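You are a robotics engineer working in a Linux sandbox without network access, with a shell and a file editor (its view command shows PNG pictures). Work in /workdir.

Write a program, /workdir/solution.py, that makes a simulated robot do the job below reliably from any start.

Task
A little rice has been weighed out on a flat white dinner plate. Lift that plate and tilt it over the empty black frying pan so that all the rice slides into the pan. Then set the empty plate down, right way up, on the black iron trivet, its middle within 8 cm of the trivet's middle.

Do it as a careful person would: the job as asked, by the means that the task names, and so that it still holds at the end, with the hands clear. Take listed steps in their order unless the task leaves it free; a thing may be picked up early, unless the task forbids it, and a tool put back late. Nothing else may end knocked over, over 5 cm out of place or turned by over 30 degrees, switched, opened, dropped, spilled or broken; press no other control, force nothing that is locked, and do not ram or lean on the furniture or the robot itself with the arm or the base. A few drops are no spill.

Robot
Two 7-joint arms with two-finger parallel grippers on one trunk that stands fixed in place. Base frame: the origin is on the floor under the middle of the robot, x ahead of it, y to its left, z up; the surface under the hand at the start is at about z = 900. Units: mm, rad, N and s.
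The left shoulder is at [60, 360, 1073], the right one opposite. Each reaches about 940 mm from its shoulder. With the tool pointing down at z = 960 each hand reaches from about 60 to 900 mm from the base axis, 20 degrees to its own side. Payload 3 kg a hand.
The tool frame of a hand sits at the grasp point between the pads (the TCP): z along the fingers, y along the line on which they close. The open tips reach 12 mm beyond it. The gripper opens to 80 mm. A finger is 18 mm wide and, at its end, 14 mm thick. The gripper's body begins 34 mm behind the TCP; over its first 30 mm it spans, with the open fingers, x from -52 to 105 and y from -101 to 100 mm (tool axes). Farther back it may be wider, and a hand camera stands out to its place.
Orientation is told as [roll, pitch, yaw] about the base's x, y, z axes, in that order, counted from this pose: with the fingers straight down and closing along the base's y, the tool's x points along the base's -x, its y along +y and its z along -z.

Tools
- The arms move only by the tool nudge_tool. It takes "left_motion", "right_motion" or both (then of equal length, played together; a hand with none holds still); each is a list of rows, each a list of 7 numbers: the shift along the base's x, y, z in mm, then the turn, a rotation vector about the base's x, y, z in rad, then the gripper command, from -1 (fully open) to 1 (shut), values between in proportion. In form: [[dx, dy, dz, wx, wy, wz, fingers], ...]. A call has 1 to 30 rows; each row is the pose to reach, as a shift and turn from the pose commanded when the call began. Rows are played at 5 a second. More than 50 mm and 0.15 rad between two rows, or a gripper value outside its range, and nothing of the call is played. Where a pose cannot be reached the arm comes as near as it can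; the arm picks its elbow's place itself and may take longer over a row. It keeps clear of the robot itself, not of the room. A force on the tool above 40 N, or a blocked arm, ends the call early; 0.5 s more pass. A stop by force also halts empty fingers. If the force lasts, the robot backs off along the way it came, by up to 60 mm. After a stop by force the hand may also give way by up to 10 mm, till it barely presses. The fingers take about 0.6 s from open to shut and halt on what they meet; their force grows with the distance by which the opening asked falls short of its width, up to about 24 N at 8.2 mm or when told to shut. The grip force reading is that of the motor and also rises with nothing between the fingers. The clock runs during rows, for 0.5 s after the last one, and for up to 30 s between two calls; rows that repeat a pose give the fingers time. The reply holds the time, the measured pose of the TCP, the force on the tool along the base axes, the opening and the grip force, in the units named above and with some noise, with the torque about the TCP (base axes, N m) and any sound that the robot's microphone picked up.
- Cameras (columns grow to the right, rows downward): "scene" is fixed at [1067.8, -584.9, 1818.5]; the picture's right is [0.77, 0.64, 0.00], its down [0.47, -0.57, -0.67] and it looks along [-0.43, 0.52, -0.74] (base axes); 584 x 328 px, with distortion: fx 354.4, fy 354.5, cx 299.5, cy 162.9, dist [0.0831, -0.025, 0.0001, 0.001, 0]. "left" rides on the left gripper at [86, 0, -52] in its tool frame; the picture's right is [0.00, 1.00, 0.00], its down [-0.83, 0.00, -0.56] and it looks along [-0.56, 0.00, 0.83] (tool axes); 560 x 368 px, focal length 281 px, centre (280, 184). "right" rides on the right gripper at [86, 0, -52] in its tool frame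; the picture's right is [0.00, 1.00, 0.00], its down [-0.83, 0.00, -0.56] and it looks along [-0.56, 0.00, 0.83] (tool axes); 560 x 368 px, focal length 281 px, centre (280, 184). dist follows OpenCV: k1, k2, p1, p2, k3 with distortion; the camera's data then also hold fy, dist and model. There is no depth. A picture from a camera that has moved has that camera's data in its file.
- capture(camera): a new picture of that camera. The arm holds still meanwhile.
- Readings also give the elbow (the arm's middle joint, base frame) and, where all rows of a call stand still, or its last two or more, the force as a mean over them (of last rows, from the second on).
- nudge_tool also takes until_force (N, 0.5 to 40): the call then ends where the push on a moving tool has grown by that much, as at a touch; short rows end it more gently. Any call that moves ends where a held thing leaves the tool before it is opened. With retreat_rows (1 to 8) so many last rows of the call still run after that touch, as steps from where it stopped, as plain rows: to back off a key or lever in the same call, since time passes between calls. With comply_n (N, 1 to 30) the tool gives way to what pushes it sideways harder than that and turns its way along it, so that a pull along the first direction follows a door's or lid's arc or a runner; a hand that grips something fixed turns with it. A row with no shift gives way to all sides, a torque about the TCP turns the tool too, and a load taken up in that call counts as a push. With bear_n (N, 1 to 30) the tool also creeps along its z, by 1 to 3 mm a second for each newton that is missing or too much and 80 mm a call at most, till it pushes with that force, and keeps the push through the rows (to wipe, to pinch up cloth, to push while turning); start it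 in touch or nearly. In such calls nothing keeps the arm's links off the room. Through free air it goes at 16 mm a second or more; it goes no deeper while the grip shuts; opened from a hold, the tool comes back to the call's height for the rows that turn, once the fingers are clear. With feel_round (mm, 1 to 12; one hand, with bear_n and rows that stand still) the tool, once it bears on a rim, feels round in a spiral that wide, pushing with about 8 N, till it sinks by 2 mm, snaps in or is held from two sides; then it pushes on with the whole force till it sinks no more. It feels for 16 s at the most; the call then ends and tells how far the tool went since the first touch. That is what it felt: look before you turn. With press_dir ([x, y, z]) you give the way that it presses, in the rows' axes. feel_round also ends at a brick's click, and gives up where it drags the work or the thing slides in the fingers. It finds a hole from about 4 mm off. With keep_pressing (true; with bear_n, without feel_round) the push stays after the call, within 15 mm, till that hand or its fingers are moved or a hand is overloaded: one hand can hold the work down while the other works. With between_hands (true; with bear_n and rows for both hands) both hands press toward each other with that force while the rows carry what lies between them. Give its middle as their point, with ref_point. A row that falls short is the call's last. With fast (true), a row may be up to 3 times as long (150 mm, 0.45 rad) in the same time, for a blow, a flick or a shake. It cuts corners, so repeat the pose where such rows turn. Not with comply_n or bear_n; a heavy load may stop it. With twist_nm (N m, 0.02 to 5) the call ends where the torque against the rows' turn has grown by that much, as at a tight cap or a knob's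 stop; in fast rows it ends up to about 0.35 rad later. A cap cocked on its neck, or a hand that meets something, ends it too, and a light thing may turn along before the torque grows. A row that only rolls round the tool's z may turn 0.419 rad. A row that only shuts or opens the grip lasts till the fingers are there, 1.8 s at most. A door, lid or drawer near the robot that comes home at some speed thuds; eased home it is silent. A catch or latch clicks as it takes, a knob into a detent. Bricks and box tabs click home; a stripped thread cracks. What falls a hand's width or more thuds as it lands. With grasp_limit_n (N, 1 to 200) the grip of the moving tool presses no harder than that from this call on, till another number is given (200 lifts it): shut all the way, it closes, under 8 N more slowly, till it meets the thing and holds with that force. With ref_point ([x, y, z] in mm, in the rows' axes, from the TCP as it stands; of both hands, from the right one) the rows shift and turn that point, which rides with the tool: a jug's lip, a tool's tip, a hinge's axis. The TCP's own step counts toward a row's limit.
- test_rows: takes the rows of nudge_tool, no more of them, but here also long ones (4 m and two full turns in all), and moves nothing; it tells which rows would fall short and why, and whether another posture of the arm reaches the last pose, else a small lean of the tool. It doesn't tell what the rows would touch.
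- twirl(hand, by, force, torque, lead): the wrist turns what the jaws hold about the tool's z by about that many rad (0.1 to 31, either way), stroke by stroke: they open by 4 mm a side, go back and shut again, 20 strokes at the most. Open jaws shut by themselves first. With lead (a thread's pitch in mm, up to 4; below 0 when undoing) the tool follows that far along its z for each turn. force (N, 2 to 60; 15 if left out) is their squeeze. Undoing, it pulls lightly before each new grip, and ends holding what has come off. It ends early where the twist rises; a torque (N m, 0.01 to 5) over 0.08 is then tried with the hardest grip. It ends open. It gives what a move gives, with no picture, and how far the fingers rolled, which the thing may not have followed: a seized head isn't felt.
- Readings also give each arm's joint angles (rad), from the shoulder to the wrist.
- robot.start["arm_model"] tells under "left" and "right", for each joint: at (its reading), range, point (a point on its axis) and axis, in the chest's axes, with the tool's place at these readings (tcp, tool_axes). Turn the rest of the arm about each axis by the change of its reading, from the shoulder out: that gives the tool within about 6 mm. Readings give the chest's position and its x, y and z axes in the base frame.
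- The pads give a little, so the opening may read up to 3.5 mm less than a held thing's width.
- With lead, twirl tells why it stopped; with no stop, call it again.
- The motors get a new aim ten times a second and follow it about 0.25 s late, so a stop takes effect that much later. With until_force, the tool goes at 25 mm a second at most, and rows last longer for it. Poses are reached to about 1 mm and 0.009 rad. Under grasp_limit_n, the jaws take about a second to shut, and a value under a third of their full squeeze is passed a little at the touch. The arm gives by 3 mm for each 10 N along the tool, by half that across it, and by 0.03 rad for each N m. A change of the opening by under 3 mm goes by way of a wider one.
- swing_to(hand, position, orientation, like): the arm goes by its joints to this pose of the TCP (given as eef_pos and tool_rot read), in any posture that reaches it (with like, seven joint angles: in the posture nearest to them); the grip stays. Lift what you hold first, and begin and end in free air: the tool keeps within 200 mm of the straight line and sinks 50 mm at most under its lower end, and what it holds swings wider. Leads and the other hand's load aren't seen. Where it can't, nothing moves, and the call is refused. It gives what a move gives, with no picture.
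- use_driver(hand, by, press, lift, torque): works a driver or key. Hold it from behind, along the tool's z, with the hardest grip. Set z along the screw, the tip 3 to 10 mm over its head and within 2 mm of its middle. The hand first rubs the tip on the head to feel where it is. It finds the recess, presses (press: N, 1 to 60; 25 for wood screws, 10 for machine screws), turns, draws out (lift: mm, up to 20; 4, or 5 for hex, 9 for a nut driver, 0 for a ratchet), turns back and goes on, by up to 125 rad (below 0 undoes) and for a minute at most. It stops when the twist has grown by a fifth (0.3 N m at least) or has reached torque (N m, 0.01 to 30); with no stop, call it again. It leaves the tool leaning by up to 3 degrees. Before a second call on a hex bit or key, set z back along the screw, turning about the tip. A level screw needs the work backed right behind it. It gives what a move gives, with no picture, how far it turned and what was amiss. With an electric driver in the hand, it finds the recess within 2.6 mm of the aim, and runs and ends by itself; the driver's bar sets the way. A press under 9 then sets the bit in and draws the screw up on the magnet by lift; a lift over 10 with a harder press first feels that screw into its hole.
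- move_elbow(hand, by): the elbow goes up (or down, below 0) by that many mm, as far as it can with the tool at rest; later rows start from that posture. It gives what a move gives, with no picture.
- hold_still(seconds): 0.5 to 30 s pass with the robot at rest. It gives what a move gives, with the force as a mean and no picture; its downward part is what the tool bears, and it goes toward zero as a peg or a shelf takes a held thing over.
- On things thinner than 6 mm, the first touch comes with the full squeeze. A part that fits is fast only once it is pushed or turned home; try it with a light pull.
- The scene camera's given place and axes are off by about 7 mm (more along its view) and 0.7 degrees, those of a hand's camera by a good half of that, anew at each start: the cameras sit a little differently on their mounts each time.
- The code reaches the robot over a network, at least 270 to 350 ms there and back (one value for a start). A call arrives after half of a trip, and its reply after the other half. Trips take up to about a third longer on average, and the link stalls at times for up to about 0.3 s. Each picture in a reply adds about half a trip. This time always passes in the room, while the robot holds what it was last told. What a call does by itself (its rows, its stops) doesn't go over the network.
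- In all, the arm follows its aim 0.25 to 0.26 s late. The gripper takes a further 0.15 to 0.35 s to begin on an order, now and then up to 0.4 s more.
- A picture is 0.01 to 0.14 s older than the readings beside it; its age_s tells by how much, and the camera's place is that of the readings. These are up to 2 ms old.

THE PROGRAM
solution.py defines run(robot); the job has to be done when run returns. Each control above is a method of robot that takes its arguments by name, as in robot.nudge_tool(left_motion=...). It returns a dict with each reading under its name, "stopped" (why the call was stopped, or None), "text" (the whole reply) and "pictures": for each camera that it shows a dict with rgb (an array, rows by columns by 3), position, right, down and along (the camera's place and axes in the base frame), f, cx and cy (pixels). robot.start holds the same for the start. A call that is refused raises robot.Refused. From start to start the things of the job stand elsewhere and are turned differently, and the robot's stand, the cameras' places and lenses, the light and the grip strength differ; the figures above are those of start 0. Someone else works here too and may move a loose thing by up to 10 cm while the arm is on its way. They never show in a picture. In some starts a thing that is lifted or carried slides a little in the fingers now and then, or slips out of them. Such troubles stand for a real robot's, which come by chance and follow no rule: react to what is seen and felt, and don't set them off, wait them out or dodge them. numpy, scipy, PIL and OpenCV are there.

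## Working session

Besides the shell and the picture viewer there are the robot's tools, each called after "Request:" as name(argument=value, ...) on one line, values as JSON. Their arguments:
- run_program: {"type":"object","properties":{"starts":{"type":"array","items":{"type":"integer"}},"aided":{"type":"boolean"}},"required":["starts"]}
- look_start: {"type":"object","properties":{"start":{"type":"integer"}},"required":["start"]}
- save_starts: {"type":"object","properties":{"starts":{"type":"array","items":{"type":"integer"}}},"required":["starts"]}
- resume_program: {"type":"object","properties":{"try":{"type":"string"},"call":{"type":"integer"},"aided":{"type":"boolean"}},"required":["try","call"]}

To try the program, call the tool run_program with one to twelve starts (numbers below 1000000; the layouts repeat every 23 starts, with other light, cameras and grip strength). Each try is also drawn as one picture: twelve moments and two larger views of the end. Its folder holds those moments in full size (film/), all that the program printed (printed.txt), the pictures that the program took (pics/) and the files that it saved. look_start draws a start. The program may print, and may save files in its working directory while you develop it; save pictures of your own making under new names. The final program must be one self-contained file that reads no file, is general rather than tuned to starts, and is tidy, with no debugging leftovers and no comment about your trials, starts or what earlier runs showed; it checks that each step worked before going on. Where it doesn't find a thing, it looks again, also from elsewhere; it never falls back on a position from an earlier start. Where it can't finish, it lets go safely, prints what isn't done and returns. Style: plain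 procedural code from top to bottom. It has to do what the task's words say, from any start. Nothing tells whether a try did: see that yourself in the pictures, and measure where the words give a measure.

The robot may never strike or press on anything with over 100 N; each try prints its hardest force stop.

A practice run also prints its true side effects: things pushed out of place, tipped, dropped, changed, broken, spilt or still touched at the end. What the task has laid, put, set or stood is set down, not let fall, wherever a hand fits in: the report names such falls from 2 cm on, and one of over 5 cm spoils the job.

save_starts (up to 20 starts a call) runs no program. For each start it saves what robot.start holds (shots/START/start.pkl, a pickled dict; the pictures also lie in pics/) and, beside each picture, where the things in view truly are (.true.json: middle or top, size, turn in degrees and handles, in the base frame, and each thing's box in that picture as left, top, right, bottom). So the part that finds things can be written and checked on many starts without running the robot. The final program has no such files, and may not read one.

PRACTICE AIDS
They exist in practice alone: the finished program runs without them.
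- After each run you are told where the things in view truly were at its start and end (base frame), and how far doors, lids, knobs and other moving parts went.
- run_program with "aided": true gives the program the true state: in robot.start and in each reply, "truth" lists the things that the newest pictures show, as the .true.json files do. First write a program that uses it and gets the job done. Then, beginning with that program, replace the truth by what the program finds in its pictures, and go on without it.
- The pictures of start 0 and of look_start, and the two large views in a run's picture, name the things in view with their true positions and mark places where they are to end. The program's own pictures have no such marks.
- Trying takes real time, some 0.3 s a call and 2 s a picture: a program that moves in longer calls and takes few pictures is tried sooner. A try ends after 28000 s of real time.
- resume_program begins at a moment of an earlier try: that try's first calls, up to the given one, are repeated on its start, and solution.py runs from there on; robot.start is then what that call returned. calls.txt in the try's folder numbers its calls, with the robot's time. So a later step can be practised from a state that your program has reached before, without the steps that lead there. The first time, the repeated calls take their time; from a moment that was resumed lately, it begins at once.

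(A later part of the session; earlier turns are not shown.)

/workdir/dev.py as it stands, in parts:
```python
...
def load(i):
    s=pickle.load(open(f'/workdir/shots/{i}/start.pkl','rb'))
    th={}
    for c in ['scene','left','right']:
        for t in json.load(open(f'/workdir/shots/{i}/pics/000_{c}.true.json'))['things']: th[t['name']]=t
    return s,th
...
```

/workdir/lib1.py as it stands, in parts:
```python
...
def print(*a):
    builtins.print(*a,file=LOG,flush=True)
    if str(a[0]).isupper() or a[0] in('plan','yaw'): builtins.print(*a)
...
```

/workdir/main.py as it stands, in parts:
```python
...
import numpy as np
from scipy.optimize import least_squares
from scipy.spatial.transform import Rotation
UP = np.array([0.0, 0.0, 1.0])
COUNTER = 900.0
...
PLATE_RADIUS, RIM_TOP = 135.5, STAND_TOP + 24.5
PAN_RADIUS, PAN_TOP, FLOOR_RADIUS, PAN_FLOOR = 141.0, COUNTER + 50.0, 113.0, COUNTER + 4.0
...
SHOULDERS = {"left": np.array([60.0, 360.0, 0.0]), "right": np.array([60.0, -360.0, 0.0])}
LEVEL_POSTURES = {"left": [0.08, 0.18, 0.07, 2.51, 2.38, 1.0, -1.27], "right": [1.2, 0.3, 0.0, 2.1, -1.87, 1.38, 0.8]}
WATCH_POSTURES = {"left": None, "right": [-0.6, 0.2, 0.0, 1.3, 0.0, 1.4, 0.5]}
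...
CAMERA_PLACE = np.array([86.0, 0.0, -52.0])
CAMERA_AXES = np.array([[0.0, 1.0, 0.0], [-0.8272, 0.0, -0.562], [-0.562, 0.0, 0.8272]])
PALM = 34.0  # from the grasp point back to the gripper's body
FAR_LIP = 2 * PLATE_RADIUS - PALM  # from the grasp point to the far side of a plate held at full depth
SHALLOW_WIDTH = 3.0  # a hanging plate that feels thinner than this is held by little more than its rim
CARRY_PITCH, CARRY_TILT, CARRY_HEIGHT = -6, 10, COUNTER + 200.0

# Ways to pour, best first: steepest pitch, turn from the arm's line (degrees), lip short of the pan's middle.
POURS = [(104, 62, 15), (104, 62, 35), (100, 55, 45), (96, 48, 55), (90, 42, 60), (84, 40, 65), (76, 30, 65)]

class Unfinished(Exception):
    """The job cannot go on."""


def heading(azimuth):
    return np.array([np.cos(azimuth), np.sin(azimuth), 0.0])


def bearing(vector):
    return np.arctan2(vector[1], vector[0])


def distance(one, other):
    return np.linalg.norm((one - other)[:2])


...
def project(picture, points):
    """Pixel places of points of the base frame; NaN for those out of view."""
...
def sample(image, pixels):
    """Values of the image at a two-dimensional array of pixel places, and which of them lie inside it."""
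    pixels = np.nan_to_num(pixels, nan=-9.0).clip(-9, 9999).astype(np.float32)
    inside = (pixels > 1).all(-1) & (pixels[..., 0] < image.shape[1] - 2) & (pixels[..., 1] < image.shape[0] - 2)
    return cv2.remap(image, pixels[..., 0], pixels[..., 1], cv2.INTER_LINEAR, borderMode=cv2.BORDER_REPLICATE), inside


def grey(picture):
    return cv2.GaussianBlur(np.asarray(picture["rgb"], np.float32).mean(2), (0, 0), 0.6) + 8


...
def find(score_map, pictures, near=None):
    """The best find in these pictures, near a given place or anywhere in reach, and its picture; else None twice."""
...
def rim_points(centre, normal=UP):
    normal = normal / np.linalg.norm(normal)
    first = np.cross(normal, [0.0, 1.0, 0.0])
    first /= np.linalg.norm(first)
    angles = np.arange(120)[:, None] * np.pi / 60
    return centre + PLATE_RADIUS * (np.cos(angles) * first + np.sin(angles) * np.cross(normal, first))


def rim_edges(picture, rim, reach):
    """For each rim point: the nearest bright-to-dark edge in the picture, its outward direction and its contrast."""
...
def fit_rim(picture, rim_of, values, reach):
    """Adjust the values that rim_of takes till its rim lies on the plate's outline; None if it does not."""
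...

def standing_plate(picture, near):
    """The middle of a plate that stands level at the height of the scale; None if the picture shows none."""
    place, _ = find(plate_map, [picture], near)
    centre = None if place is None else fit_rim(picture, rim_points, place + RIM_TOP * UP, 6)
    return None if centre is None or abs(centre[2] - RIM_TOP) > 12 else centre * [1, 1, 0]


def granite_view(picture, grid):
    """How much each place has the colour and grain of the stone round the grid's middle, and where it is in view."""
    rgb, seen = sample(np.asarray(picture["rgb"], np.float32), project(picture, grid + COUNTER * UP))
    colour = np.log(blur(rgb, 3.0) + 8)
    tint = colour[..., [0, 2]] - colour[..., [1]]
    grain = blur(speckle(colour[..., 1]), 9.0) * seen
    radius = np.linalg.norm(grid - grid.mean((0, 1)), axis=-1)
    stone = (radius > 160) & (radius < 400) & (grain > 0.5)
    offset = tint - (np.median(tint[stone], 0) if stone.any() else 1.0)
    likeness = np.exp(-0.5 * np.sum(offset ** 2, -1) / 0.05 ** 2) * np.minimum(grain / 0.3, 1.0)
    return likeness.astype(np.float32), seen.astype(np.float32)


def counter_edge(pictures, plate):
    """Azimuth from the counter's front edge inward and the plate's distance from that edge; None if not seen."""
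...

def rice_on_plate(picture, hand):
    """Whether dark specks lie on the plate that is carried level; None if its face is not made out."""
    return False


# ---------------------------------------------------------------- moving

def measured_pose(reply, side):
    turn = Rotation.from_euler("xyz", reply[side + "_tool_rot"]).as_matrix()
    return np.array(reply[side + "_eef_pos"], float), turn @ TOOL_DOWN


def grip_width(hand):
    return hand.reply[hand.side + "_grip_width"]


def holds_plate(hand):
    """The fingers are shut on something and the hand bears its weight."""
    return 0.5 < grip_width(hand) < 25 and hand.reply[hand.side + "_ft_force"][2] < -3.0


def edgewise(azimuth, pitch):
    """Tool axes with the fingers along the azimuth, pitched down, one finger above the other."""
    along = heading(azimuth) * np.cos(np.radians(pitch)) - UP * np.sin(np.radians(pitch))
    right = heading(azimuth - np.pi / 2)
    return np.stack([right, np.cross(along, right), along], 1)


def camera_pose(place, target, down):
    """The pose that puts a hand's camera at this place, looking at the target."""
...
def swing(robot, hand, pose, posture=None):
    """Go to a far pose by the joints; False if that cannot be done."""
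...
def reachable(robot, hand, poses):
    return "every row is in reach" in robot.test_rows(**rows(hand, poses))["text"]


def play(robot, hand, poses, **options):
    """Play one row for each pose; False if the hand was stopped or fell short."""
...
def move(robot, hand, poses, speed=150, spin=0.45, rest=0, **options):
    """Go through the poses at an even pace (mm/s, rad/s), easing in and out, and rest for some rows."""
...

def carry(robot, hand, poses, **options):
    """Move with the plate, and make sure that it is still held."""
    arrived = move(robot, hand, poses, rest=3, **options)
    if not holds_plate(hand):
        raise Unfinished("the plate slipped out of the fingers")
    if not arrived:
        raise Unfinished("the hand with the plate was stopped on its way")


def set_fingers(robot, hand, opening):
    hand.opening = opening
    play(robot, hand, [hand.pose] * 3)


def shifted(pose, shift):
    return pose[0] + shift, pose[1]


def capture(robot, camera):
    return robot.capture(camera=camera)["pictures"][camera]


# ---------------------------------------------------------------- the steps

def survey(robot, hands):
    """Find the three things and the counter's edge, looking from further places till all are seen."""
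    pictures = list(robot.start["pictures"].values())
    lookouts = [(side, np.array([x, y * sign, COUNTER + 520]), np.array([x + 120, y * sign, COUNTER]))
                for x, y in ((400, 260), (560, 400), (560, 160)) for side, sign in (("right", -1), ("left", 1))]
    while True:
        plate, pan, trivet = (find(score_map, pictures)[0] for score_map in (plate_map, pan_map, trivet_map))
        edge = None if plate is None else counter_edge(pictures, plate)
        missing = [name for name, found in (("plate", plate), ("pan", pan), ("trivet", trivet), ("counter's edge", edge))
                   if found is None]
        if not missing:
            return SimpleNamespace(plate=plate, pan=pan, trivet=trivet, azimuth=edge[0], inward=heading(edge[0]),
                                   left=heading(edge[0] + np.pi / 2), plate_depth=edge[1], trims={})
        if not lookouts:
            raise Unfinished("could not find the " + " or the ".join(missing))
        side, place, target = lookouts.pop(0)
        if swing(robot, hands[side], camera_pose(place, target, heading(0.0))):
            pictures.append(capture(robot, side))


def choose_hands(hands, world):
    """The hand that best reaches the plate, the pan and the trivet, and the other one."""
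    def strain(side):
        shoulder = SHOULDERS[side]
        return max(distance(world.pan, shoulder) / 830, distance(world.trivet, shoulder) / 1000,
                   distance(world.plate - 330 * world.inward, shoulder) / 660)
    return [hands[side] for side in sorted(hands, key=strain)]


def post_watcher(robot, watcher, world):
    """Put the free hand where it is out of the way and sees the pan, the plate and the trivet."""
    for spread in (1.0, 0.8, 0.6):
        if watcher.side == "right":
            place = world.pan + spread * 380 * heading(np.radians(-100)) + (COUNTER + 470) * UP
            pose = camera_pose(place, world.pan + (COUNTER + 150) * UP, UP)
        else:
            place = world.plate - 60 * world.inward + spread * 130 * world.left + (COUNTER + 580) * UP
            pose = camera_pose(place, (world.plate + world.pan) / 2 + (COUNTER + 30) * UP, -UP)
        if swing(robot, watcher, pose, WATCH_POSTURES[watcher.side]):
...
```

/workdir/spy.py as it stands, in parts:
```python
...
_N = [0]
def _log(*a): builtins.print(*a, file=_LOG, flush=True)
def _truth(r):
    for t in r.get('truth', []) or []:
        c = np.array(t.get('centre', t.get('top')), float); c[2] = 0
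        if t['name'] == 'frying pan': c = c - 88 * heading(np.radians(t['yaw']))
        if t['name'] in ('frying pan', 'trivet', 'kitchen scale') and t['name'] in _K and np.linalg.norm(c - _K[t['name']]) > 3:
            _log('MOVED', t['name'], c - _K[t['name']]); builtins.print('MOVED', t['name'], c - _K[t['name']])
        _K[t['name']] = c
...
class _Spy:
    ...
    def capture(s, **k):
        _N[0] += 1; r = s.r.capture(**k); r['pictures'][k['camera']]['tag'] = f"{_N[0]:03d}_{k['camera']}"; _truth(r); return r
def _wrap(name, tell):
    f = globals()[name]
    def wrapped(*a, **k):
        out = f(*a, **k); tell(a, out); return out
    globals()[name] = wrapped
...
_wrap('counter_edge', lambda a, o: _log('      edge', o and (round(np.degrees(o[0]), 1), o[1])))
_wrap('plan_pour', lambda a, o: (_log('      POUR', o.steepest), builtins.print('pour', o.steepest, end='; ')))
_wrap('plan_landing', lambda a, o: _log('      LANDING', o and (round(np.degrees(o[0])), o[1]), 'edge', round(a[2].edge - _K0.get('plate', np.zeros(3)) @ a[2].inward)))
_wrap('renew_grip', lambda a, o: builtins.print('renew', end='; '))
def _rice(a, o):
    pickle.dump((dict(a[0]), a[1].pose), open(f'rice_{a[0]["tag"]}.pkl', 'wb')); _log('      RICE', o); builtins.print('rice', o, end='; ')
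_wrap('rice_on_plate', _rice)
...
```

View /workdir/m0.png

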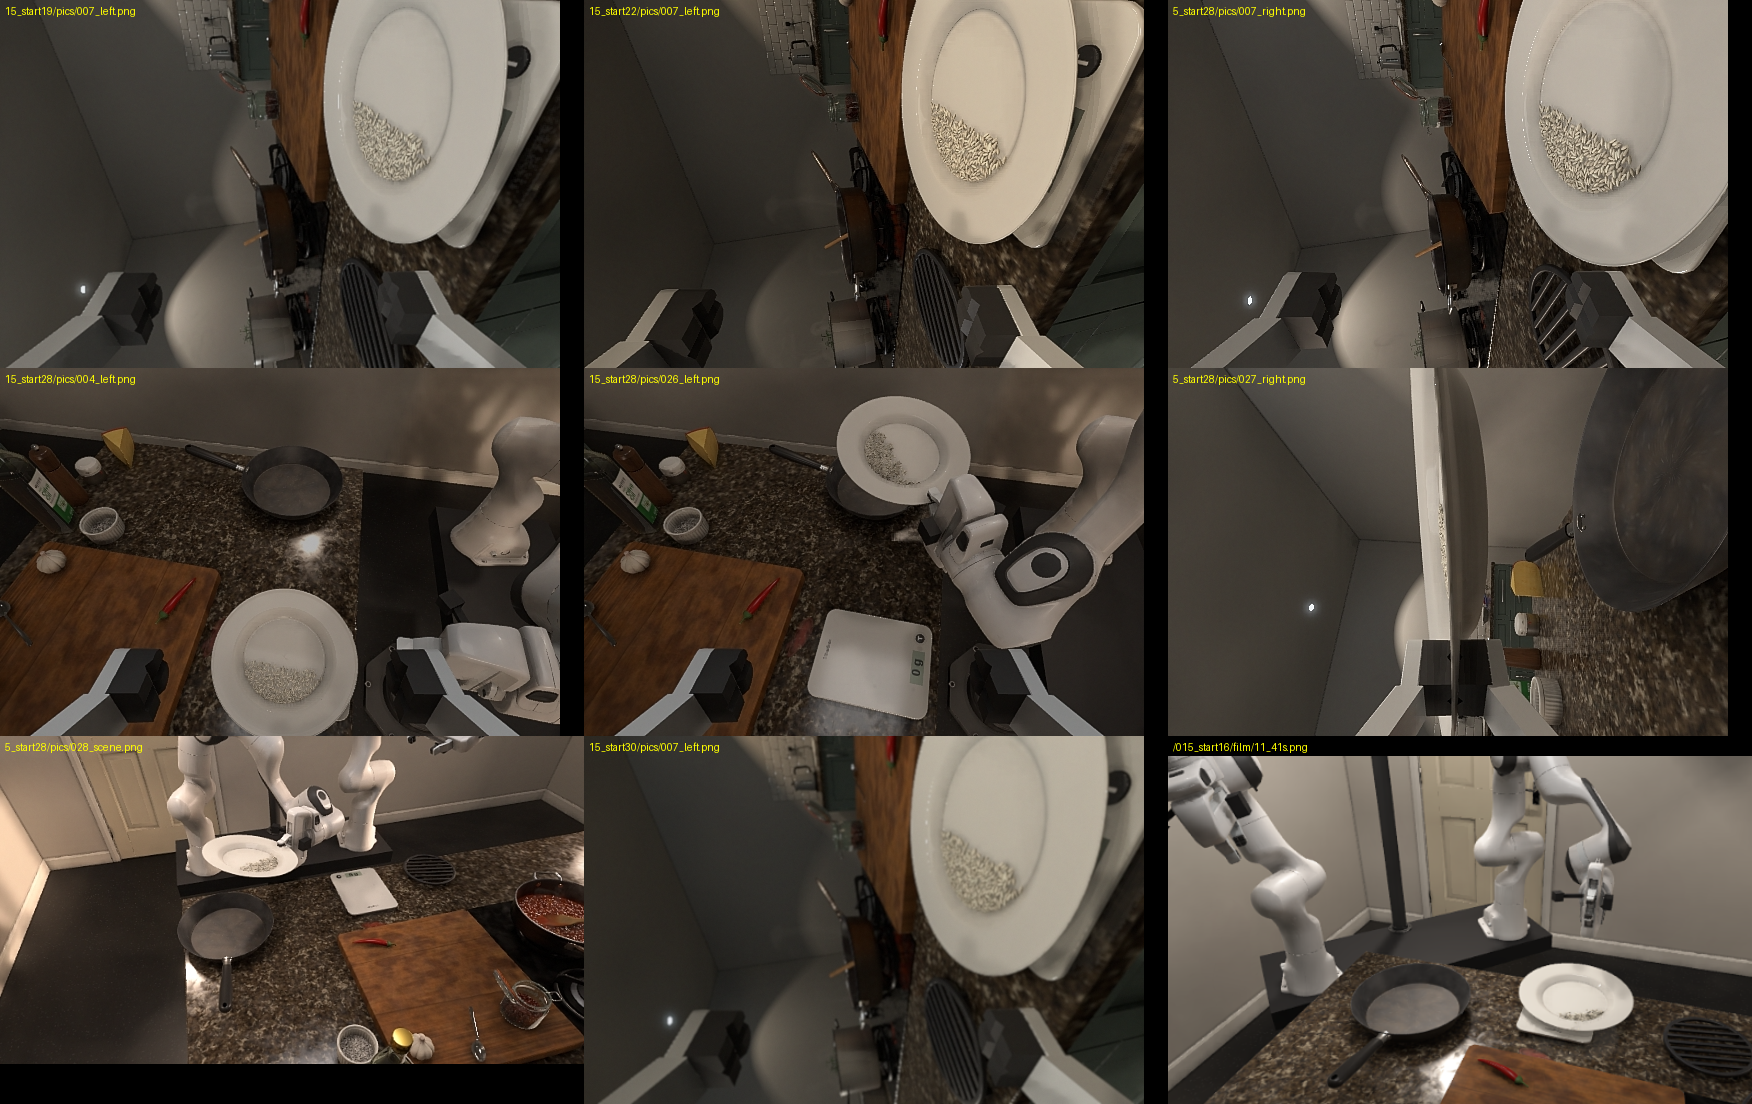

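```bash
cd /workdir && for d in runs/012_* runs/013_* runs/014_* runs/015_*; do python3 - $d <<'E'
import sys,re
d=sys.argv[1]
try: L=open(d+'/log.txt').read().split('\n')
except: sys.exit()
out=[];f=0
for l in L:
    m=re.search(r'pit *(-?\d+) Fz *(-?[\d.]+).* w *([\d.]+) f *([\d.]+).*tilt *(\d+) dist *([\d.]+)',l)
    if m and float(m[2])<-3.5 and float(m[4])>10: out.append(f'{m[1]}:{float(m[6]):.0f}'); f=m[4]
print(d[5:],'f',f,' '.join(out))
E
done
```

```text
013_start1 f 22.8 -3:109 -6:109 -6:109 45:110 104:118 104:123 94:124 94:124 -6:117 -6:116 -6:116 6:118
013_start10 f 24.7 -3:101 -6:102 -6:102 45:103 100:104 100:106 94:106 94:106 -6:108 -6:107 -6:107 6:107
013_start11 f 22.5 -3:107 -6:107 -6:108 45:108 104:109 104:110 94:111 94:110 -6:112 -6:112 -6:112 6:114
013_start12 f 20.8 -3:109 -6:109 -6:109 45:109 104:110 104:114 94:114 94:114 -6:115 -6:115 -6:115 6:116
013_start6 f 38.5 -3:104 -6:103 -6:102 45:102 104:106 104:108 94:108 94:108 -6:116 -6:116 -6:116 6:116
013_start7 f 24.6 -3:108 -6:108 -6:109 45:110 90:110 90:112 90:112 90:112
013_start8 f 32.6 -3:101 -6:101 -6:101 45:102 104:102 104:102 94:102 94:102 -6:101 -6:102 -6:107 6:108
013_start9 f 37.8 -3:101 -6:102 -6:102 45:102 104:102 104:103 94:103 94:103 -6:104 -6:104 -6:104 6:104
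014_start13 f 20 -3:108 -6:108 -6:109 -6:108 45:110 104:111 104:112 94:113 -6:115 -6:115 -6:115 -3:115 -6:114 -6:115 -3:115 6:116
014_start14 f 33 -3:100 -6:100 -6:107 45:108 104:108 104:109 94:110 -6:110 -6:109 -6:109 -3:109 6:109
015_start15 f 22 -3:107 -6:107 -6:107 45:109 104:109 104:111 94:110 -6:113 -6:113 -6:114 -3:114 6:115
015_start16 f 30 -3:101
015_start17 f 25 -3:107
015_start18 f 32 -3:100 -6:100 -6:100 -6:100 45:100 104:100 104:100 94:101 -6:102 -6:101 -6:102 -3:102 6:102
015_start19 f 0 
015_start20 f 28 -3:100 -6:101 -6:101 45:101 96:103 96:103 94:103 -6:105 -6:105 -6:105 -3:105 6:106
015_start21 f 26 -3:107 -6:107 -6:107 45:108 104:110 104:112 94:112 84:113 84:116
015_start22 f 0 
015_start28 f 44 -3:127 -6:127 -6:127 -6:127 45:127 104:127 104:128 94:127 84:128 84:128
015_start30 f 45 -3:102 -6:102 -6:102 -6:102 45:102 90:102 90:102 90:102 -6:104 -6:104 -6:104 -3:104 6:103 7:103
```

```bash
cd /workdir && python3 - <<'E'
s=open('main.py').read()
head=s[:s.index('# ---------------------------------------------------------------- the steps')]
head=head.replace('''class Unfinished(Exception):
    """The job cannot go on."""
''','''class Unfinished(Exception):
    """The job cannot go on."""


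class Slipped(Unfinished):
    """The plate has left the fingers."""
''')
head=head.replace('raise Unfinished("the plate slipped out of the fingers")','raise Slipped("the plate slipped out of the fingers")')
head=head.replace('''SHALLOW_WIDTH = 3.0  # a hanging plate that feels thinner than this is held by little more than its rim
CARRY_PITCH, CARRY_TILT, CARRY_HEIGHT = -6, 10, COUNTER + 200.0
''','''LEVEL_PITCH = -6  # makes up for the droop of the plate in the fingers
EMPTY_PITCH = 25  # the empty plate is carried sloping, so that it levers less on the fingers
''')
a=head.index('def standing_plate'); b=head.index('def granite_view')
head=head[:a]+'''def standing_plate(picture, near):
    """The middle of a plate that stands level at the height of the scale; None if the picture shows none."""
    place, _ = find(plate_map, [picture], near)
    centre = None if place is None else fit_rim(picture, rim_points, place + RIM_TOP * UP, 6)
    return None if centre is None else centre * [1, 1, 0]


'''+head[b:]
a=head.index('def rice_on_plate'); b=head.index('# ---------------------------------------------------------------- moving')
head=head[:a]+'''def rice_on_plate(picture, grip):
    """Whether dark specks lie on the plate that is held at this pose; None if its face is not made out."""
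    def rim_of(values):
        axes = grip[1] @ Rotation.from_euler("xz", [-values[0], values[1]], degrees=True).as_matrix()
        return rim_points(grip[0] + axes @ values[2:], axes[:, 1])

    guesses = [np.array([droop, 0.0, 0.0, -5.0, depth]) for droop in range(-10, 28, 2) for depth in (105.0, 120.0)]
    values = fit_rim(picture, rim_of, max(guesses, key=lambda v: np.nansum(rim_edges(picture, rim_of(v), 3)[2])), 6)
    if values is None:
        return None
    rim = rim_of(values)
    far_rim = rim[np.linalg.norm(rim - grip[0], axis=1) > 130]
    outline = project(picture, far_rim + 0.02 * (rim.mean(0) - far_rim))
    view, face = np.log(grey(picture)), np.zeros(picture["rgb"].shape[:2], np.uint8)
    cv2.fillConvexPoly(face, cv2.convexHull(np.round(outline).astype(np.int32)), 1)
    if face.sum() < 2000:
        return None
    view[face == 0] = view.max()
    darker = np.inf
    for turn in np.arange(0, np.pi, np.pi / 8):
        step = np.round(5 * heading(turn)[:2]).astype(int)
        line = cv2.line(np.zeros((11, 11), np.uint8), (5 - step).tolist(), (5 + step).tolist(), 1)
        darker = np.minimum(darker, cv2.morphologyEx(view, cv2.MORPH_BLACKHAT, line))
    return bool(np.sum(darker > 0.08) >= 4)


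'''+head[b:]
steps='''# ---------------------------------------------------------------- the steps

def survey(robot, hands):
    """Find the three things and the counter's edge, looking from further places till all are seen."""
    pictures = list(robot.start["pictures"].values())
    lookouts = [(side, np.array([x, y * sign, COUNTER + 520]), np.array([x + 120, y * sign, COUNTER]))
                for x, y in ((400, 260), (560, 400), (560, 160)) for side, sign in (("right", -1), ("left", 1))]
    while True:
        plate, pan, trivet = (find(score_map, pictures)[0] for score_map in (plate_map, pan_map, trivet_map))
        edge = None if plate is None else counter_edge(pictures, plate)
        missing = [name for name, found in (("plate", plate), ("pan", pan), ("trivet", trivet), ("counter's edge", edge))
                   if found is None]
        if not missing:
            return SimpleNamespace(plate=plate, pan=pan, trivet=trivet, azimuth=edge[0], inward=heading(edge[0]),
                                   left=heading(edge[0] + np.pi / 2), edge=None, trims={})
        if not lookouts:
            raise Unfinished("the " + " and the ".join(missing) + " could not be found")
        side, place, target = lookouts.pop(0)
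        if swing(robot, hands[side], camera_pose(place, target, heading(0.0))):
            pictures.append(capture(robot, side))


def choose_hands(hands, world):
    """The hand that best reaches the plate, the pan and the trivet, and the other one."""
    def strain(side):
        shoulder = SHOULDERS[side]
        return max(distance(world.pan, shoulder) / 830, distance(world.trivet, shoulder) / 1000,
                   distance(world.plate - 330 * world.inward, shoulder) / 660)
    return [hands[side] for side in sorted(hands, key=strain)]


def post_watcher(robot, watcher, world):
    """Put the free hand where it is out of the way and sees the pan and the plate."""
    for spread in (1.0, 0.8, 0.6):
        if watcher.side == "right":
            place = world.pan + spread * 380 * heading(np.radians(-100)) + (COUNTER + 470) * UP
            pose = camera_pose(place, world.pan + (COUNTER + 150) * UP, UP)
        else:
            place = world.plate - 60 * world.inward + spread * 130 * world.left + (COUNTER + 580) * UP
            pose = camera_pose(place, (world.plate + world.pan) / 2 + (COUNTER + 30) * UP, -UP)
        if swing(robot, watcher, pose, WATCH_POSTURES[watcher.side]):
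            return
    raise Unfinished("the free hand cannot get out of the way")


def look(robot, cameras, world):
    """New pictures; the cameras that stand still are put right by how they saw the plate."""
    pictures = [dict(capture(robot, camera)) for camera in cameras]
    for camera, picture in zip(cameras, pictures):
        picture["position"] = np.asarray(picture["position"]) + world.trims.get(camera, 0.0)
    return pictures


def viewing_pose(plate, azimuth):
    """Before and above the plate, with all of it in the hand camera's picture."""
    place = plate - 170 * heading(azimuth) - 35 * heading(azimuth + np.pi / 2) + (COUNTER + 270) * UP
    return place, edgewise(azimuth, 35)


def approach_plate(robot, hand, watcher, world):
    """Measure the plate from close by and bring the open fingers before its rim, anew if it is moved meanwhile."""
    cameras = [watcher.side, "scene"]
    for _ in range(5):
        hand.opening = 80
        move(robot, hand, [viewing_pose(world.plate, world.azimuth)])
        *pictures, close = look(robot, cameras + [hand.side], world)
        plate = standing_plate(close, world.plate)
        if plate is None:
            plate, _ = find(plate_map, pictures + [close])
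            if plate is None:
                break
            world.plate = plate
            continue
        world.plate = plate
        if world.edge is None:
            edge = counter_edge(pictures + [close], plate)
            if edge is None:
                continue
            world.edge = plate @ world.inward - edge[1]
        before = [find(plate_map, [picture], plate)[0] for picture in pictures]
        hand.opening = 16
        axes = edgewise(world.azimuth, 12)
        before_rim = plate - 114 * world.inward + RIM_TOP * UP - 45 * axes[:, 2], axes
        move(robot, hand, [shifted(before_rim, 70 * UP - 15 * world.inward), before_rim])
        after = [find(plate_map, [picture], plate)[0] for picture in look(robot, cameras, world)]
        seen = [(camera, a, b) for camera, a, b in zip(cameras, before, after) if a is not None and b is not None]
        if all(distance(a, b) < 9 for _, a, b in seen):
            world.trims.update({camera: world.trims.get(camera, 0.0) + plate - a for camera, a, _ in seen})
            return
        move(robot, hand, [shifted(before_rim, 90 * UP - 40 * world.inward)], speed=60, until_force=10)
    raise Unfinished("the plate is not seen standing on the scale")


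def draw_plate_out(robot, hand, world):
    """Pinch the rim and draw the plate out over the scale's front, so that a finger fits deep under it."""
    at_rim = shifted(hand.pose, 45 * hand.pose[1][:, 2])
    if not move(robot, hand, [at_rim], speed=25, until_force=6):
        return False
    set_fingers(robot, hand, 0)
    if not 0.8 < grip_width(hand) < 8:
        return False
    # The plate's foot is steered to the left, past the scale's button.
    pull = max(0.0, world.plate @ world.inward - world.edge - 81) * (0.5 * world.left - world.inward)
    move(robot, hand, [shifted(at_rim, pull)], speed=40)
    world.plate = world.plate + (hand.pose[0] - at_rim[0]) * [1, 1, 0]
    return grip_width(hand) > 0.8


def grip_deep(robot, hand, world):
    """Slide the fingers in till the rim meets the palm, and shut them on the plate's thick part."""
    set_fingers(robot, hand, 18)
    deep = world.plate - (PLATE_RADIUS - PALM - 6) * world.inward + (RIM_TOP - 9.3) * UP, edgewise(world.azimuth, 3)
    if not move(robot, hand, [shifted(deep, 2 * UP - 17 * world.inward)], speed=25, spin=0.3, until_force=8):
        return False
    move(robot, hand, [deep], speed=15, until_force=6)
    set_fingers(robot, hand, 0)
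    return grip_width(hand) > 4.0


def take_plate(robot, hand, watcher, world):
    for _ in range(3):
        approach_plate(robot, hand, watcher, world)
        if draw_plate_out(robot, hand, world) and grip_deep(robot, hand, world):
            grip = hand.pose[0]
            carry(robot, hand, [(grip + 40 * UP, edgewise(world.azimuth, -3))], speed=45)
            carry(robot, hand, [(grip + 165 * UP, edgewise(world.azimuth, LEVEL_PITCH))])
            return
        withdraw(robot, hand)
        world.edge -= 5
    raise Unfinished("the fingers got no hold of the plate")


def withdraw(robot, hand):
    """Open the fingers, draw them straight back off the rim and rise."""
    set_fingers(robot, hand, 18)
    back = -heading(bearing(hand.pose[1][:, 0]) + np.pi / 2)
    move(robot, hand, [shifted(hand.pose, 2 * UP - 50 * hand.pose[1][:, 2])], speed=40)
    move(robot, hand, [shifted(hand.pose, 100 * UP + 15 * back)])


def lip_pose(lip, azimuth, pitch, tilt, height):
    """The pose that has the far side of the plate over the place lip, at this height above the counter."""
    tilt = np.radians(tilt)
    reach = heading(azimuth) * (FAR_LIP * np.cos(tilt) + 6 * np.sin(tilt)) + UP * (6 * np.cos(tilt) - FAR_LIP * np.sin(tilt))
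    return lip + (COUNTER + height) * UP - reach, edgewise(azimuth, pitch)


def plan_pour(robot, hand, pan):
    """The steepest pour in reach. The plate droops in the fingers, the more the nearer it is to level."""
    line = bearing(pan - SHOULDERS[hand.side])
    for steepest, turn, short in POURS:
        azimuth, lip = line - np.radians(turn), pan - short * heading(line - np.radians(turn) / 2)
        stages = [(LEVEL_PITCH, 10, 165), (5, 27, 105), (25, 41, 65), (45, 49, 44), (55, 51, 42), (65, 56, 40),
                  (75, 66, 40), (steepest, steepest - 9, 40)]
        path = [lip_pose(lip, azimuth, *stage) for stage in stages]
        shake = (20 if steepest >= 100 else 24.5) * heading(azimuth)
        extremes = [lip_pose(lip + sign * shake, azimuth, steepest + 1, steepest - 8, 45) for sign in (1, -1)]
        if reachable(robot, hand, path[::2] + extremes):
            rising = [lip_pose(lip, azimuth, *stage) for stage in [(65, 56, 60), (45, 45, 85), (EMPTY_PITCH, 38, 115)]]
            return SimpleNamespace(over=path[0], tipping=path[1:4], emptying=path[4:], shake=shake, rising=rising)
    raise Unfinished("the pan is out of reach")


def go_over_pan(robot, hand, watcher, world):
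    """Carry the plate level over the pan, following the pan if it has been moved."""
    lifted = hand.pose
    for _ in range(5):
        pour = plan_pour(robot, hand, world.pan)
        carry(robot, hand, [pour.over], speed=170)
        pan, _ = find(pan_map, look(robot, [watcher.side], world), world.pan)
        if pan is None:
            pan, _ = find(pan_map, look(robot, [hand.side, "scene"], world), world.pan)
        if pan is not None and distance(pan, world.pan) < 14:
            return pour
        if pan is None:
            carry(robot, hand, [lifted], speed=170)
            pan, _ = find(pan_map, look(robot, [watcher.side, "scene"], world))
            if pan is None:
                break
            if distance(pan, world.pan) < 14:
                carry(robot, hand, [pour.over], speed=170)
                return pour
        world.pan = pan
    raise Unfinished("the pan is not seen any more")


def pour_rice(robot, hand, watcher, world):
    """Tip the plate till it hangs in the pan, shake off what clings, and look whether it is empty."""
    pour = go_over_pan(robot, hand, watcher, world)
    carry(robot, hand, pour.tipping, spin=0.4)
    for _ in range(3):
        carry(robot, hand, pour.emptying, spin=0.25)
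        hanging = hand.pose
        play(robot, hand, [shifted(hanging, pour.shake), shifted(hanging, -pour.shake)] * 3 + [hanging] * 2)
        carry(robot, hand, pour.rising, speed=170, spin=0.5)
        left_over = rice_on_plate(look(robot, [watcher.side], world)[0], hand.pose)
        if left_over is None:
            left_over = rice_on_plate(look(robot, ["scene"], world)[0], hand.pose)
        if not left_over:
            return True
    return False


def landing_path(grip, azimuth):
    """From the sloping carry to level: the plate's far side stays low while the hand comes down."""
    stages = [(60, 215, EMPTY_PITCH), (60, 160, EMPTY_PITCH), (20, 85, 5), (6, 38, 5), (0, 14, 7), (0, -6, 8)]
    return [(grip + ahead * heading(azimuth) + height * UP, edgewise(azimuth, pitch)) for ahead, height, pitch in stages]


def plan_landing(robot, hand, world, target, margin):
    """A way to lay the plate near the target with the gripper's body staying before the counter's edge."""
    for turn in np.radians([0, 15, -15, 30, -30, 40]):
        azimuth = world.azimuth + turn
        grip = target - 108 * heading(azimuth) + (RIM_TOP - 8.5) * UP
        body = grip @ world.inward - PALM * np.cos(turn) + 31 * abs(np.sin(turn))
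        excess = max(0.0, body + margin - world.edge)
        path = landing_path(grip - excess * world.inward, azimuth)
        if excess < 62 and reachable(robot, hand, path + [shifted(path[-1], 14 * UP - 50 * heading(azimuth))]):
            return path
    raise Unfinished("there is no way to set the plate down on the trivet")


def land_plate(robot, hand, path):
    """Lower the plate by feel and let go once it stands; False, and up again, if it does not come to stand."""
    carry(robot, hand, path[1:3], speed=90, rest=0)
    move(robot, hand, path[3:5], speed=25, until_force=9)
    for _ in range(3):
        if hand.pose[0][2] > path[4][0][2] + 6:
            break
        touched = not move(robot, hand, path[5:], speed=10, until_force=5)
        move(robot, hand, [hand.pose], rest=2)
        if not holds_plate(hand):
            world_plate = hand.pose[0] + 110 * hand.pose[1][:, 2]
            withdraw(robot, hand)
            return world_plate * [1, 1, 0]
        if not touched:
            break
    carry(robot, hand, path[2::-1], speed=80)
    return None


def set_on_trivet(robot, hand, watcher, world):
    """Carry the plate over the trivet, following the trivet if it has been moved, and set it down."""
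    way = [(world.plate - 50 * world.inward + (COUNTER + 260) * UP, edgewise(world.azimuth, EMPTY_PITCH))]
    trivet, _ = find(trivet_map, look(robot, [watcher.side, "scene"], world), world.trivet)
    world.trivet = world.trivet if trivet is None else trivet
    carry(robot, hand, way, speed=170, spin=0.5)
    margin = 8
    for _ in range(6):
        path = plan_landing(robot, hand, world, world.trivet, margin)
        carry(robot, hand, path[:1], speed=170)
        trivet, _ = find(trivet_map, look(robot, [hand.side, watcher.side, "scene"], world), world.trivet)
        if trivet is not None and distance(trivet, world.trivet) > 22:
            world.trivet = trivet
            continue
        plate = land_plate(robot, hand, path)
        if plate is not None:
            world.plate = plate
            return
        margin += 10
    raise Unfinished("the plate does not come to stand on the trivet")


def check_plate(robot, hand, watcher, world):
    """See that the plate stands level over the trivet."""
    move(robot, hand, [viewing_pose(world.plate, bearing(hand.pose[1][:, 2]))])
    for camera in (hand.side, watcher.side, "scene"):
        plate = standing_plate(look(robot, [camera], world)[0], world.plate)
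        if plate is not None:
            if distance(plate, world.trivet) > 75:
                raise Unfinished("the plate stands beside the trivet's middle")
            return
    raise Unfinished("the plate is not seen standing on the trivet")


def let_go(robot, hand, world):
    pass


def run(robot):
    hands = {side: SimpleNamespace(side=side, pose=measured_pose(robot.start, side), opening=80, reply=robot.start)
             for side in SHOULDERS}
    poured, hand, world = False, None, None
    try:
        world = survey(robot, hands)
        hand, watcher = choose_hands(hands, world)
        post_watcher(robot, watcher, world)
        if not swing(robot, hand, viewing_pose(world.plate, world.azimuth), LEVEL_POSTURES[hand.side]):
            raise Unfinished("the hand cannot get to the plate")
        for tries_left in (3, 2, 1, 0):
            try:
                take_plate(robot, hand, watcher, world)
                poured = poured or pour_rice(robot, hand, watcher, world)
                set_on_trivet(robot, hand, watcher, world)
                break
            except Slipped:
                withdraw(robot, hand)
                if not tries_left:
                    raise
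        check_plate(robot, hand, watcher, world)
        print("Done." if poured else "Not done: some rice seems to cling to the plate still.")
    except Unfinished as trouble:
        if hand is not None:
            let_go(robot, hand, world)
        print(f"Not done: {'' if poured else 'pouring the rice and '}setting the plate on the trivet, because {trouble}.")
'''
head=head.replace('''def carry(robot, hand, poses, **options):''','''def carry(robot, hand, poses, rest=3, **options):''').replace("arrived = move(robot, hand, poses, rest=3, **options)","arrived = move(robot, hand, poses, rest=rest, **options)")
steps=steps.replace("carry(robot, hand, path[1:3], speed=90, rest=0)","move(robot, hand, path[1:3], speed=90)")
open('main.py','w').write(head+steps)
t=open('spy.py').read()
t=t.replace("""_wrap('plan_pour', lambda a, o: (_log('      POUR', o.steepest), builtins.print('pour', o.steepest, end='; ')))""","""_wrap('plan_pour', lambda a, o: builtins.print('pour', round(np.degrees(np.arctan2(-o.emptying[-1][1][2, 2], -o.emptying[-1][1][2, 1]))), end='; '))""")
t=t.replace("o and (round(np.degrees(o[0])), o[1]), 'edge'","round(np.degrees(bearing(o[-1][1][:, 2]))), 'edge'")
t=t.replace("_wrap('renew_grip', lambda a, o: builtins.print('renew', end='; '))\n","_wrap('take_plate', lambda a, o: None)\n")
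t=t.replace("a[1].pose)","a[1])").replace('''f"{_N[0]:03d}_{k['camera']}"''','''f"{_N[0]:03d}_{k['camera']}"''')
open('spy.py','w').write(t)
E
cat main.py spy.py > solution.py && python3 - <<'E'
import sys; sys.path.insert(0,'/workdir')
from main import *
import pickle,glob
from dev import load
np.set_printoptions(precision=0,suppress=True)
p,R=viewing_pose(np.zeros(3),0.0); C=R@CAMERA_AXES.T
pic=dict(position=p+R@CAMERA_PLACE,right=C[:,0],down=C[:,1],along=C[:,2],f=281,cx=280,cy=184)
q=project(pic,rim_points(RIM_TOP*UP)); print(pic['position'],q.min(0),q.max(0))
for f in sorted(glob.glob('/workdir/runs/01[45]*/rice*.pkl')):
    pic,pose=pickle.load(open(f,'rb')); print(f[14:],rice_on_plate(pic,pose))
E
```

```text
[-213. -121. 1200.] [287. -26.] [485. 222.]
014_start13/rice_030_right.pkl True
014_start14/rice_027_right.pkl True
015_start15/rice_027_right.pkl True
015_start18/rice_036_right.pkl True
015_start20/rice_040_right.pkl True
015_start30/rice_048_right.pkl True
```

```bash
cd /workdir && cat > t6.py <<'E'
import sys,pickle,glob,re,main
from main import *
from PIL import Image,ImageDraw
src=open('main.py').read(); a=src.index('def rice_on_plate'); b=src.index('# ---------------------------------------------------------------- moving')
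code=re.sub(r'return bool\((.*)\)\n',r'return (\1),darker,face,values\n',src[a:b]).replace('def rice_on_plate','def dbg'); exec(code)
tiles=[]
for f in sum([sorted(glob.glob(g)) for g in sys.argv[1:]],[]):
    pic,pose=pickle.load(open(f,'rb')); out=dbg(pic,pose)
    if out is None: print(f,None); c=project(pic,pose[0]+110*pose[1][:,2]); d=np.zeros(pic['rgb'].shape[:2]); face=d; txt='None'
    else:
        r,d,face,v=out; c=np.argwhere(face).mean(0)[::-1]; txt=f'{r} {d.max():.2f} {(d>.08).sum()} {(d>.12).sum()}'; print(f,txt,v.round(0))
    x,y=np.nan_to_num(c).astype(int); S=80
    im=Image.fromarray(pic['rgb']).crop((x-S,y-S,x+S,y+S)).resize((300,300),Image.BICUBIC)
    m=np.dstack([np.clip(d*1500,0,255),np.clip(d*1500,0,255)*(d<.08),face*60]).astype(np.uint8)
    im2=Image.fromarray(m).crop((x-S,y-S,x+S,y+S)).resize((300,300),Image.NEAREST)
    T=Image.new('RGB',(600,300)); T.paste(im,(0,0)); T.paste(im2,(300,0)); ImageDraw.Draw(T).text((3,3),f[5:]+'  '+txt,fill='yellow'); tiles.append(T)
W=Image.new('RGB',(1800,300*((len(tiles)+2)//3)))
for j,T in enumerate(tiles): W.paste(T,(600*(j%3),300*(j//3)))
W.save('m0.png')
E
python3 t6.py 'runs/01[45]*/rice*.pkl'; python3 - <<'E'
import sys; sys.path.insert(0,'/workdir')
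from main import *
np.set_printoptions(precision=0,suppress=True)
for back,side,h,pitch,yaw in[(170,35,270,35,0),(170,20,280,45,-15),(180,30,280,45,-20),(180,60,290,45,-15),(190,100,290,45,0),(180,120,300,50,0)]:
    p,R=np.array([-back,-side,900.+h]),edgewise(np.radians(yaw),pitch); C=R@CAMERA_AXES.T
    pic=dict(position=p+R@CAMERA_PLACE,right=C[:,0],down=C[:,1],along=C[:,2],f=281,cx=280,cy=184)
    q=project(pic,rim_points(RIM_TOP*UP)); print(back,side,h,pitch,yaw,pic['position'],q.min(0),q.max(0))
E
```

```text
runs/014_start13/rice_030_right.pkl True 0.50 38 24 [ 16.   1.  -0.  -5. 114.]
runs/014_start14/rice_027_right.pkl True 0.60 65 49 [ -0.   0.   4.  -7. 105.]
runs/015_start15/rice_027_right.pkl True 0.30 40 15 [ 13.   0.   4.  -4. 111.]
runs/015_start18/rice_036_right.pkl True 1.46 142 119 [-10.  -0.  -0.  -9. 102.]
runs/015_start20/rice_040_right.pkl True 0.63 96 70 [ -3.  -4.   3.  -1. 104.]
runs/015_start30/rice_048_right.pkl True 1.01 149 113 [ -8.  -0.  -8. -13. 103.]
170 35 270 35 0 [-213. -121. 1200.] [287. -26.] [485. 222.]
170 20 280 45 -15 [-228.  -94. 1217.] [254.  10.] [438. 228.]
180 30 280 45 -20 [-244.  -98. 1217.] [255.  39.] [430. 243.]
180 60 290 45 -15 [-238. -134. 1227.] [260.  52.] [430. 246.]
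190 100 290 45 0 [-227. -186. 1227.] [248.  45.] [402. 233.]
180 120 300 50 0 [-213. -206. 1240.] [236.  62.] [390. 239.]
```

View /workdir/m0.png

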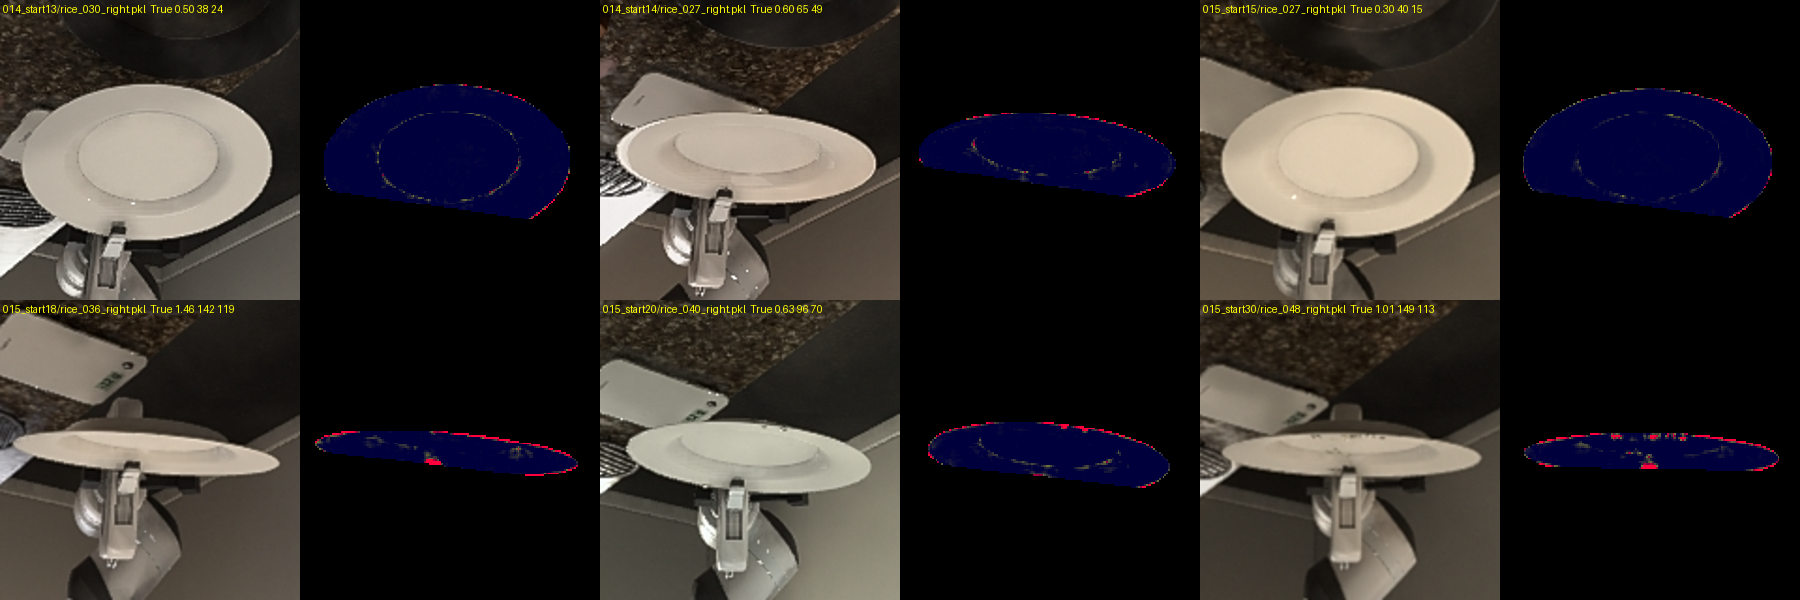

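```bash
cd /workdir && python3 - <<'E'
s=open('main.py').read()
def sub(a,b,new):
    global s
    i=s.index(a); j=s.index(b,i); s=s[:i]+new+s[j:]
def rep(a,b):
    global s
    assert a in s,a
    s=s.replace(a,b)
sub('    rim = rim_of(values)\n','# ---------------------------------------------------------------- moving','''    rim = rim_of(values)
    centre = rim.mean(0)
    spokes = np.stack([np.interp(np.arange(0, 120, 0.25), np.arange(120), part, period=120) for part in (rim - centre).T], 1)
    face = centre + np.arange(0.3, 0.975, 0.0125)[:, None, None] * spokes
    view, seen = sample(np.log(grey(picture)), project(picture, face))
    darker = closing(view) - view
    return bool(np.sum((darker > 0.12) & seen & (np.linalg.norm(face - grip[0], axis=-1) > 90)) >= 4)


''')
rep("closing(view) - view","grey_closing(view, size=(1, 15), mode=\"wrap\") - view")
rep("from scipy.optimize","from scipy.ndimage import grey_closing\nfrom scipy.optimize")
rep('''    place = plate - 170 * heading(azimuth) - 35 * heading(azimuth + np.pi / 2) + (COUNTER + 270) * UP
    return place, edgewise(azimuth, 35)''','''    place = plate - 190 * heading(azimuth) - 90 * heading(azimuth + np.pi / 2) + (COUNTER + 290) * UP
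    return place, edgewise(azimuth, 45)''')
rep('''        before = [find(plate_map, [picture], plate)[0] for picture in pictures]
''','''        if plate @ world.inward - world.edge > 165 or distance(plate, world.pan) < PAN_RADIUS:
            raise Unfinished("the plate lies where the fingers cannot get under its rim")
        before = [find(plate_map, [picture], plate)[0] for picture in pictures]
''')
rep('''        seen = [(camera, a, b) for camera, a, b in zip(cameras, before, after) if a is not None and b is not None]
        if all(distance(a, b) < 9 for _, a, b in seen):
            world.trims.update({camera: world.trims.get(camera, 0.0) + plate - a for camera, a, _ in seen})
            return
''','''        if all(a is None or b is None or distance(a, b) < 9 for a, b in zip(before, after)):
            for camera, seen in zip(cameras, after):
                if seen is not None:
                    world.trims[camera] = world.trims.get(camera, 0.0) + plate - seen
            return
''')
rep('''        shake = (20 if steepest >= 100 else 24.5) * heading(azimuth)
        extremes = [lip_pose(lip + sign * shake, azimuth, steepest + 1, steepest - 8, 45) for sign in (1, -1)]
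        if reachable(robot, hand, path[::2] + extremes):
''','''        if reachable(robot, hand, path[::2] + flick(path[-1], azimuth, steepest + 1, 1.0)):
''')
rep('''            return SimpleNamespace(over=path[0], tipping=path[1:4], emptying=path[4:], shake=shake, rising=rising)
''','''            return SimpleNamespace(azimuth=azimuth, steepest=steepest, over=path[0], tipping=path[1:4],
                                   emptying=path[4:], rising=rising)
''')
rep('''def plan_pour(''','''def flick(hanging, azimuth, pitch, strength):
    """The two ends of a swing of the hanging plate from the wrist."""
    return [(hanging[0] + swing * 24 * heading(azimuth), edgewise(azimuth, pitch - swing * 4.2))
            for swing in (strength, -strength)]


def plan_pour(''')
rep('''    for _ in range(3):
        carry(robot, hand, pour.emptying, spin=0.25)
        hanging = hand.pose
        play(robot, hand, [shifted(hanging, pour.shake), shifted(hanging, -pour.shake)] * 3 + [hanging] * 2)
''','''    for strength in (0.7 if pour.steepest >= 100 else 1.0, 1.0, 1.0):
        carry(robot, hand, pour.emptying, spin=0.25)
        play(robot, hand, flick(hand.pose, pour.azimuth, pour.steepest, strength) * 3 + [hand.pose] * 2)
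''')
sub('def landing_path','def plan_landing','''def landing_path(grip, azimuth, carry_pitch):
    """From the carry down to level: the plate's far side stays low while the hand comes down."""
    low_pitch = min(carry_pitch + 3, 5)
    stages = [(60, 215, carry_pitch), (60, 160, carry_pitch), (20, 85, low_pitch), (6, 38, low_pitch), (0, 14, 7), (0, -6, 8)]
    return [(grip + ahead * heading(azimuth) + height * UP, edgewise(azimuth, pitch)) for ahead, height, pitch in stages]


''')
rep("path = landing_path(grip - excess * world.inward, azimuth)","path = landing_path(grip - excess * world.inward, azimuth, EMPTY_PITCH)")
sub('def land_plate','def set_on_trivet','''def land_plate(robot, hand, path):
    """Lower the plate by feel and let go once it stands; False, and up again, if it does not come to stand."""
    move(robot, hand, path[1:3], speed=90)
    move(robot, hand, path[3:5], speed=25, until_force=9)
    if hand.pose[0][2] < path[4][0][2] + 6:
        for _ in range(3):
            move(robot, hand, path[5:], speed=10, until_force=5)
            play(robot, hand, [hand.pose] * 2)
            if load(hand) < 2.5:
                withdraw(robot, hand)
                return True
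    carry(robot, hand, path[2::-1], speed=80)
    return False


''')
rep('''        plate = land_plate(robot, hand, path)
        if plate is not None:
            world.plate = plate
            return
''','''        if land_plate(robot, hand, path):
            return
''')
rep('''    way = [(world.plate - 50 * world.inward + (COUNTER + 260) * UP, edgewise(world.azimuth, EMPTY_PITCH))]
''','')
rep('''    carry(robot, hand, way, speed=170, spin=0.5)
''','''    halfway = world.plate - 50 * world.inward + (COUNTER + 260) * UP, edgewise(world.azimuth, EMPTY_PITCH)
    carry(robot, hand, [halfway], speed=170, spin=0.5)
''')
sub('def check_plate','def run','''def plate_on_trivet(robot, hand, watcher, world):
    """Whether the plate is seen standing level over the trivet's middle."""
    hand.opening = 80
    move(robot, hand, [viewing_pose(world.trivet, bearing(hand.pose[1][:, 0]) + np.pi / 2)])
    for camera in (hand.side, watcher.side, "scene"):
        plate = standing_plate(look(robot, [camera], world)[0], world.trivet)
        if plate is not None:
            return distance(plate, world.trivet) < 75
    return False


def put_back(robot, hand, world):
    """Set a plate that is still held down where it was taken from."""
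    grip = world.plate - 108 * world.inward + (RIM_TOP - 8.5) * UP
    path = landing_path(grip, world.azimuth, LEVEL_PITCH)
    move(robot, hand, [shifted(hand.pose, 80 * UP)], until_force=15)
    try:
        carry(robot, hand, path[:1])
        land_plate(robot, hand, path)
    except Unfinished as trouble:
        print(f"The plate could not be put back: {trouble}.")


''')
s=s[:s.index('def run')]+'''def run(robot):
    hands = {side: SimpleNamespace(side=side, pose=measured_pose(robot.start, side), opening=80, reply=robot.start)
             for side in SHOULDERS}
    hand, poured = None, False
    try:
        world = survey(robot, hands)
        hand, watcher = choose_hands(hands, world)
        post_watcher(robot, watcher, world)
        if not swing(robot, hand, viewing_pose(world.plate, world.azimuth), LEVEL_POSTURES[hand.side]):
            raise Unfinished("the hand cannot get to the plate")
        for _ in range(4):
            try:
                take_plate(robot, hand, watcher, world)
                poured = poured or pour_rice(robot, hand, watcher, world)
                set_on_trivet(robot, hand, watcher, world)
            except Slipped:
                withdraw(robot, hand)
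                if not poured:
                    continue
            if plate_on_trivet(robot, hand, watcher, world):
                print("Done." if poured else "Not done: some rice seems to cling to the plate still.")
                return
        raise Unfinished("the plate did not get to the trivet in four tries")
    except Unfinished as trouble:
        if hand is not None and holds_plate(hand):
            put_back(robot, hand, world)
        print(f"Not done: {'' if poured else 'pouring the rice and '}setting the plate on the trivet, because {trouble}.")
'''
rep('''def holds_plate(hand):
    """The fingers are shut on something and the hand bears its weight."""
    return 0.5 < grip_width(hand) < 25 and hand.reply[hand.side + "_ft_force"][2] < -3.0
''','''def load(hand):
    return -hand.reply[hand.side + "_ft_force"][2]


def holds_plate(hand):
    """The fingers are shut, and there is something between them or they bear the plate's weight."""
    return hand.opening == 0 and (grip_width(hand) > 0.8 or load(hand) > 4.0)
''')
rep('''def carry(robot, hand, poses, rest=3, **options):''','''def carry(robot, hand, poses, **options):''')
rep("arrived = move(robot, hand, poses, rest=rest, **options)","arrived = move(robot, hand, poses, rest=2, **options)")
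rep("[(hanging[0] + swing * 24 * heading(azimuth), edgewise(azimuth, pitch - swing * 4.2))\n            for swing in (strength, -strength)]","[(hanging[0] + end * 24 * heading(azimuth), edgewise(azimuth, pitch - end * 4.2)) for end in (strength, -strength)]")
open('main.py','w').write(s)
t=open('spy.py').read()
t=t.replace("round(np.degrees(np.arctan2(-o.emptying[-1][1][2, 2], -o.emptying[-1][1][2, 1])))","o.steepest")
t=t.replace("def _truth(r):","def _tag(p): return p.get('tag', '0')\ndef _truth(r):")
open('spy.py','w').write(t)
E
cat main.py spy.py > solution.py && python3 -c "import main"
```

```text
(no output)
```

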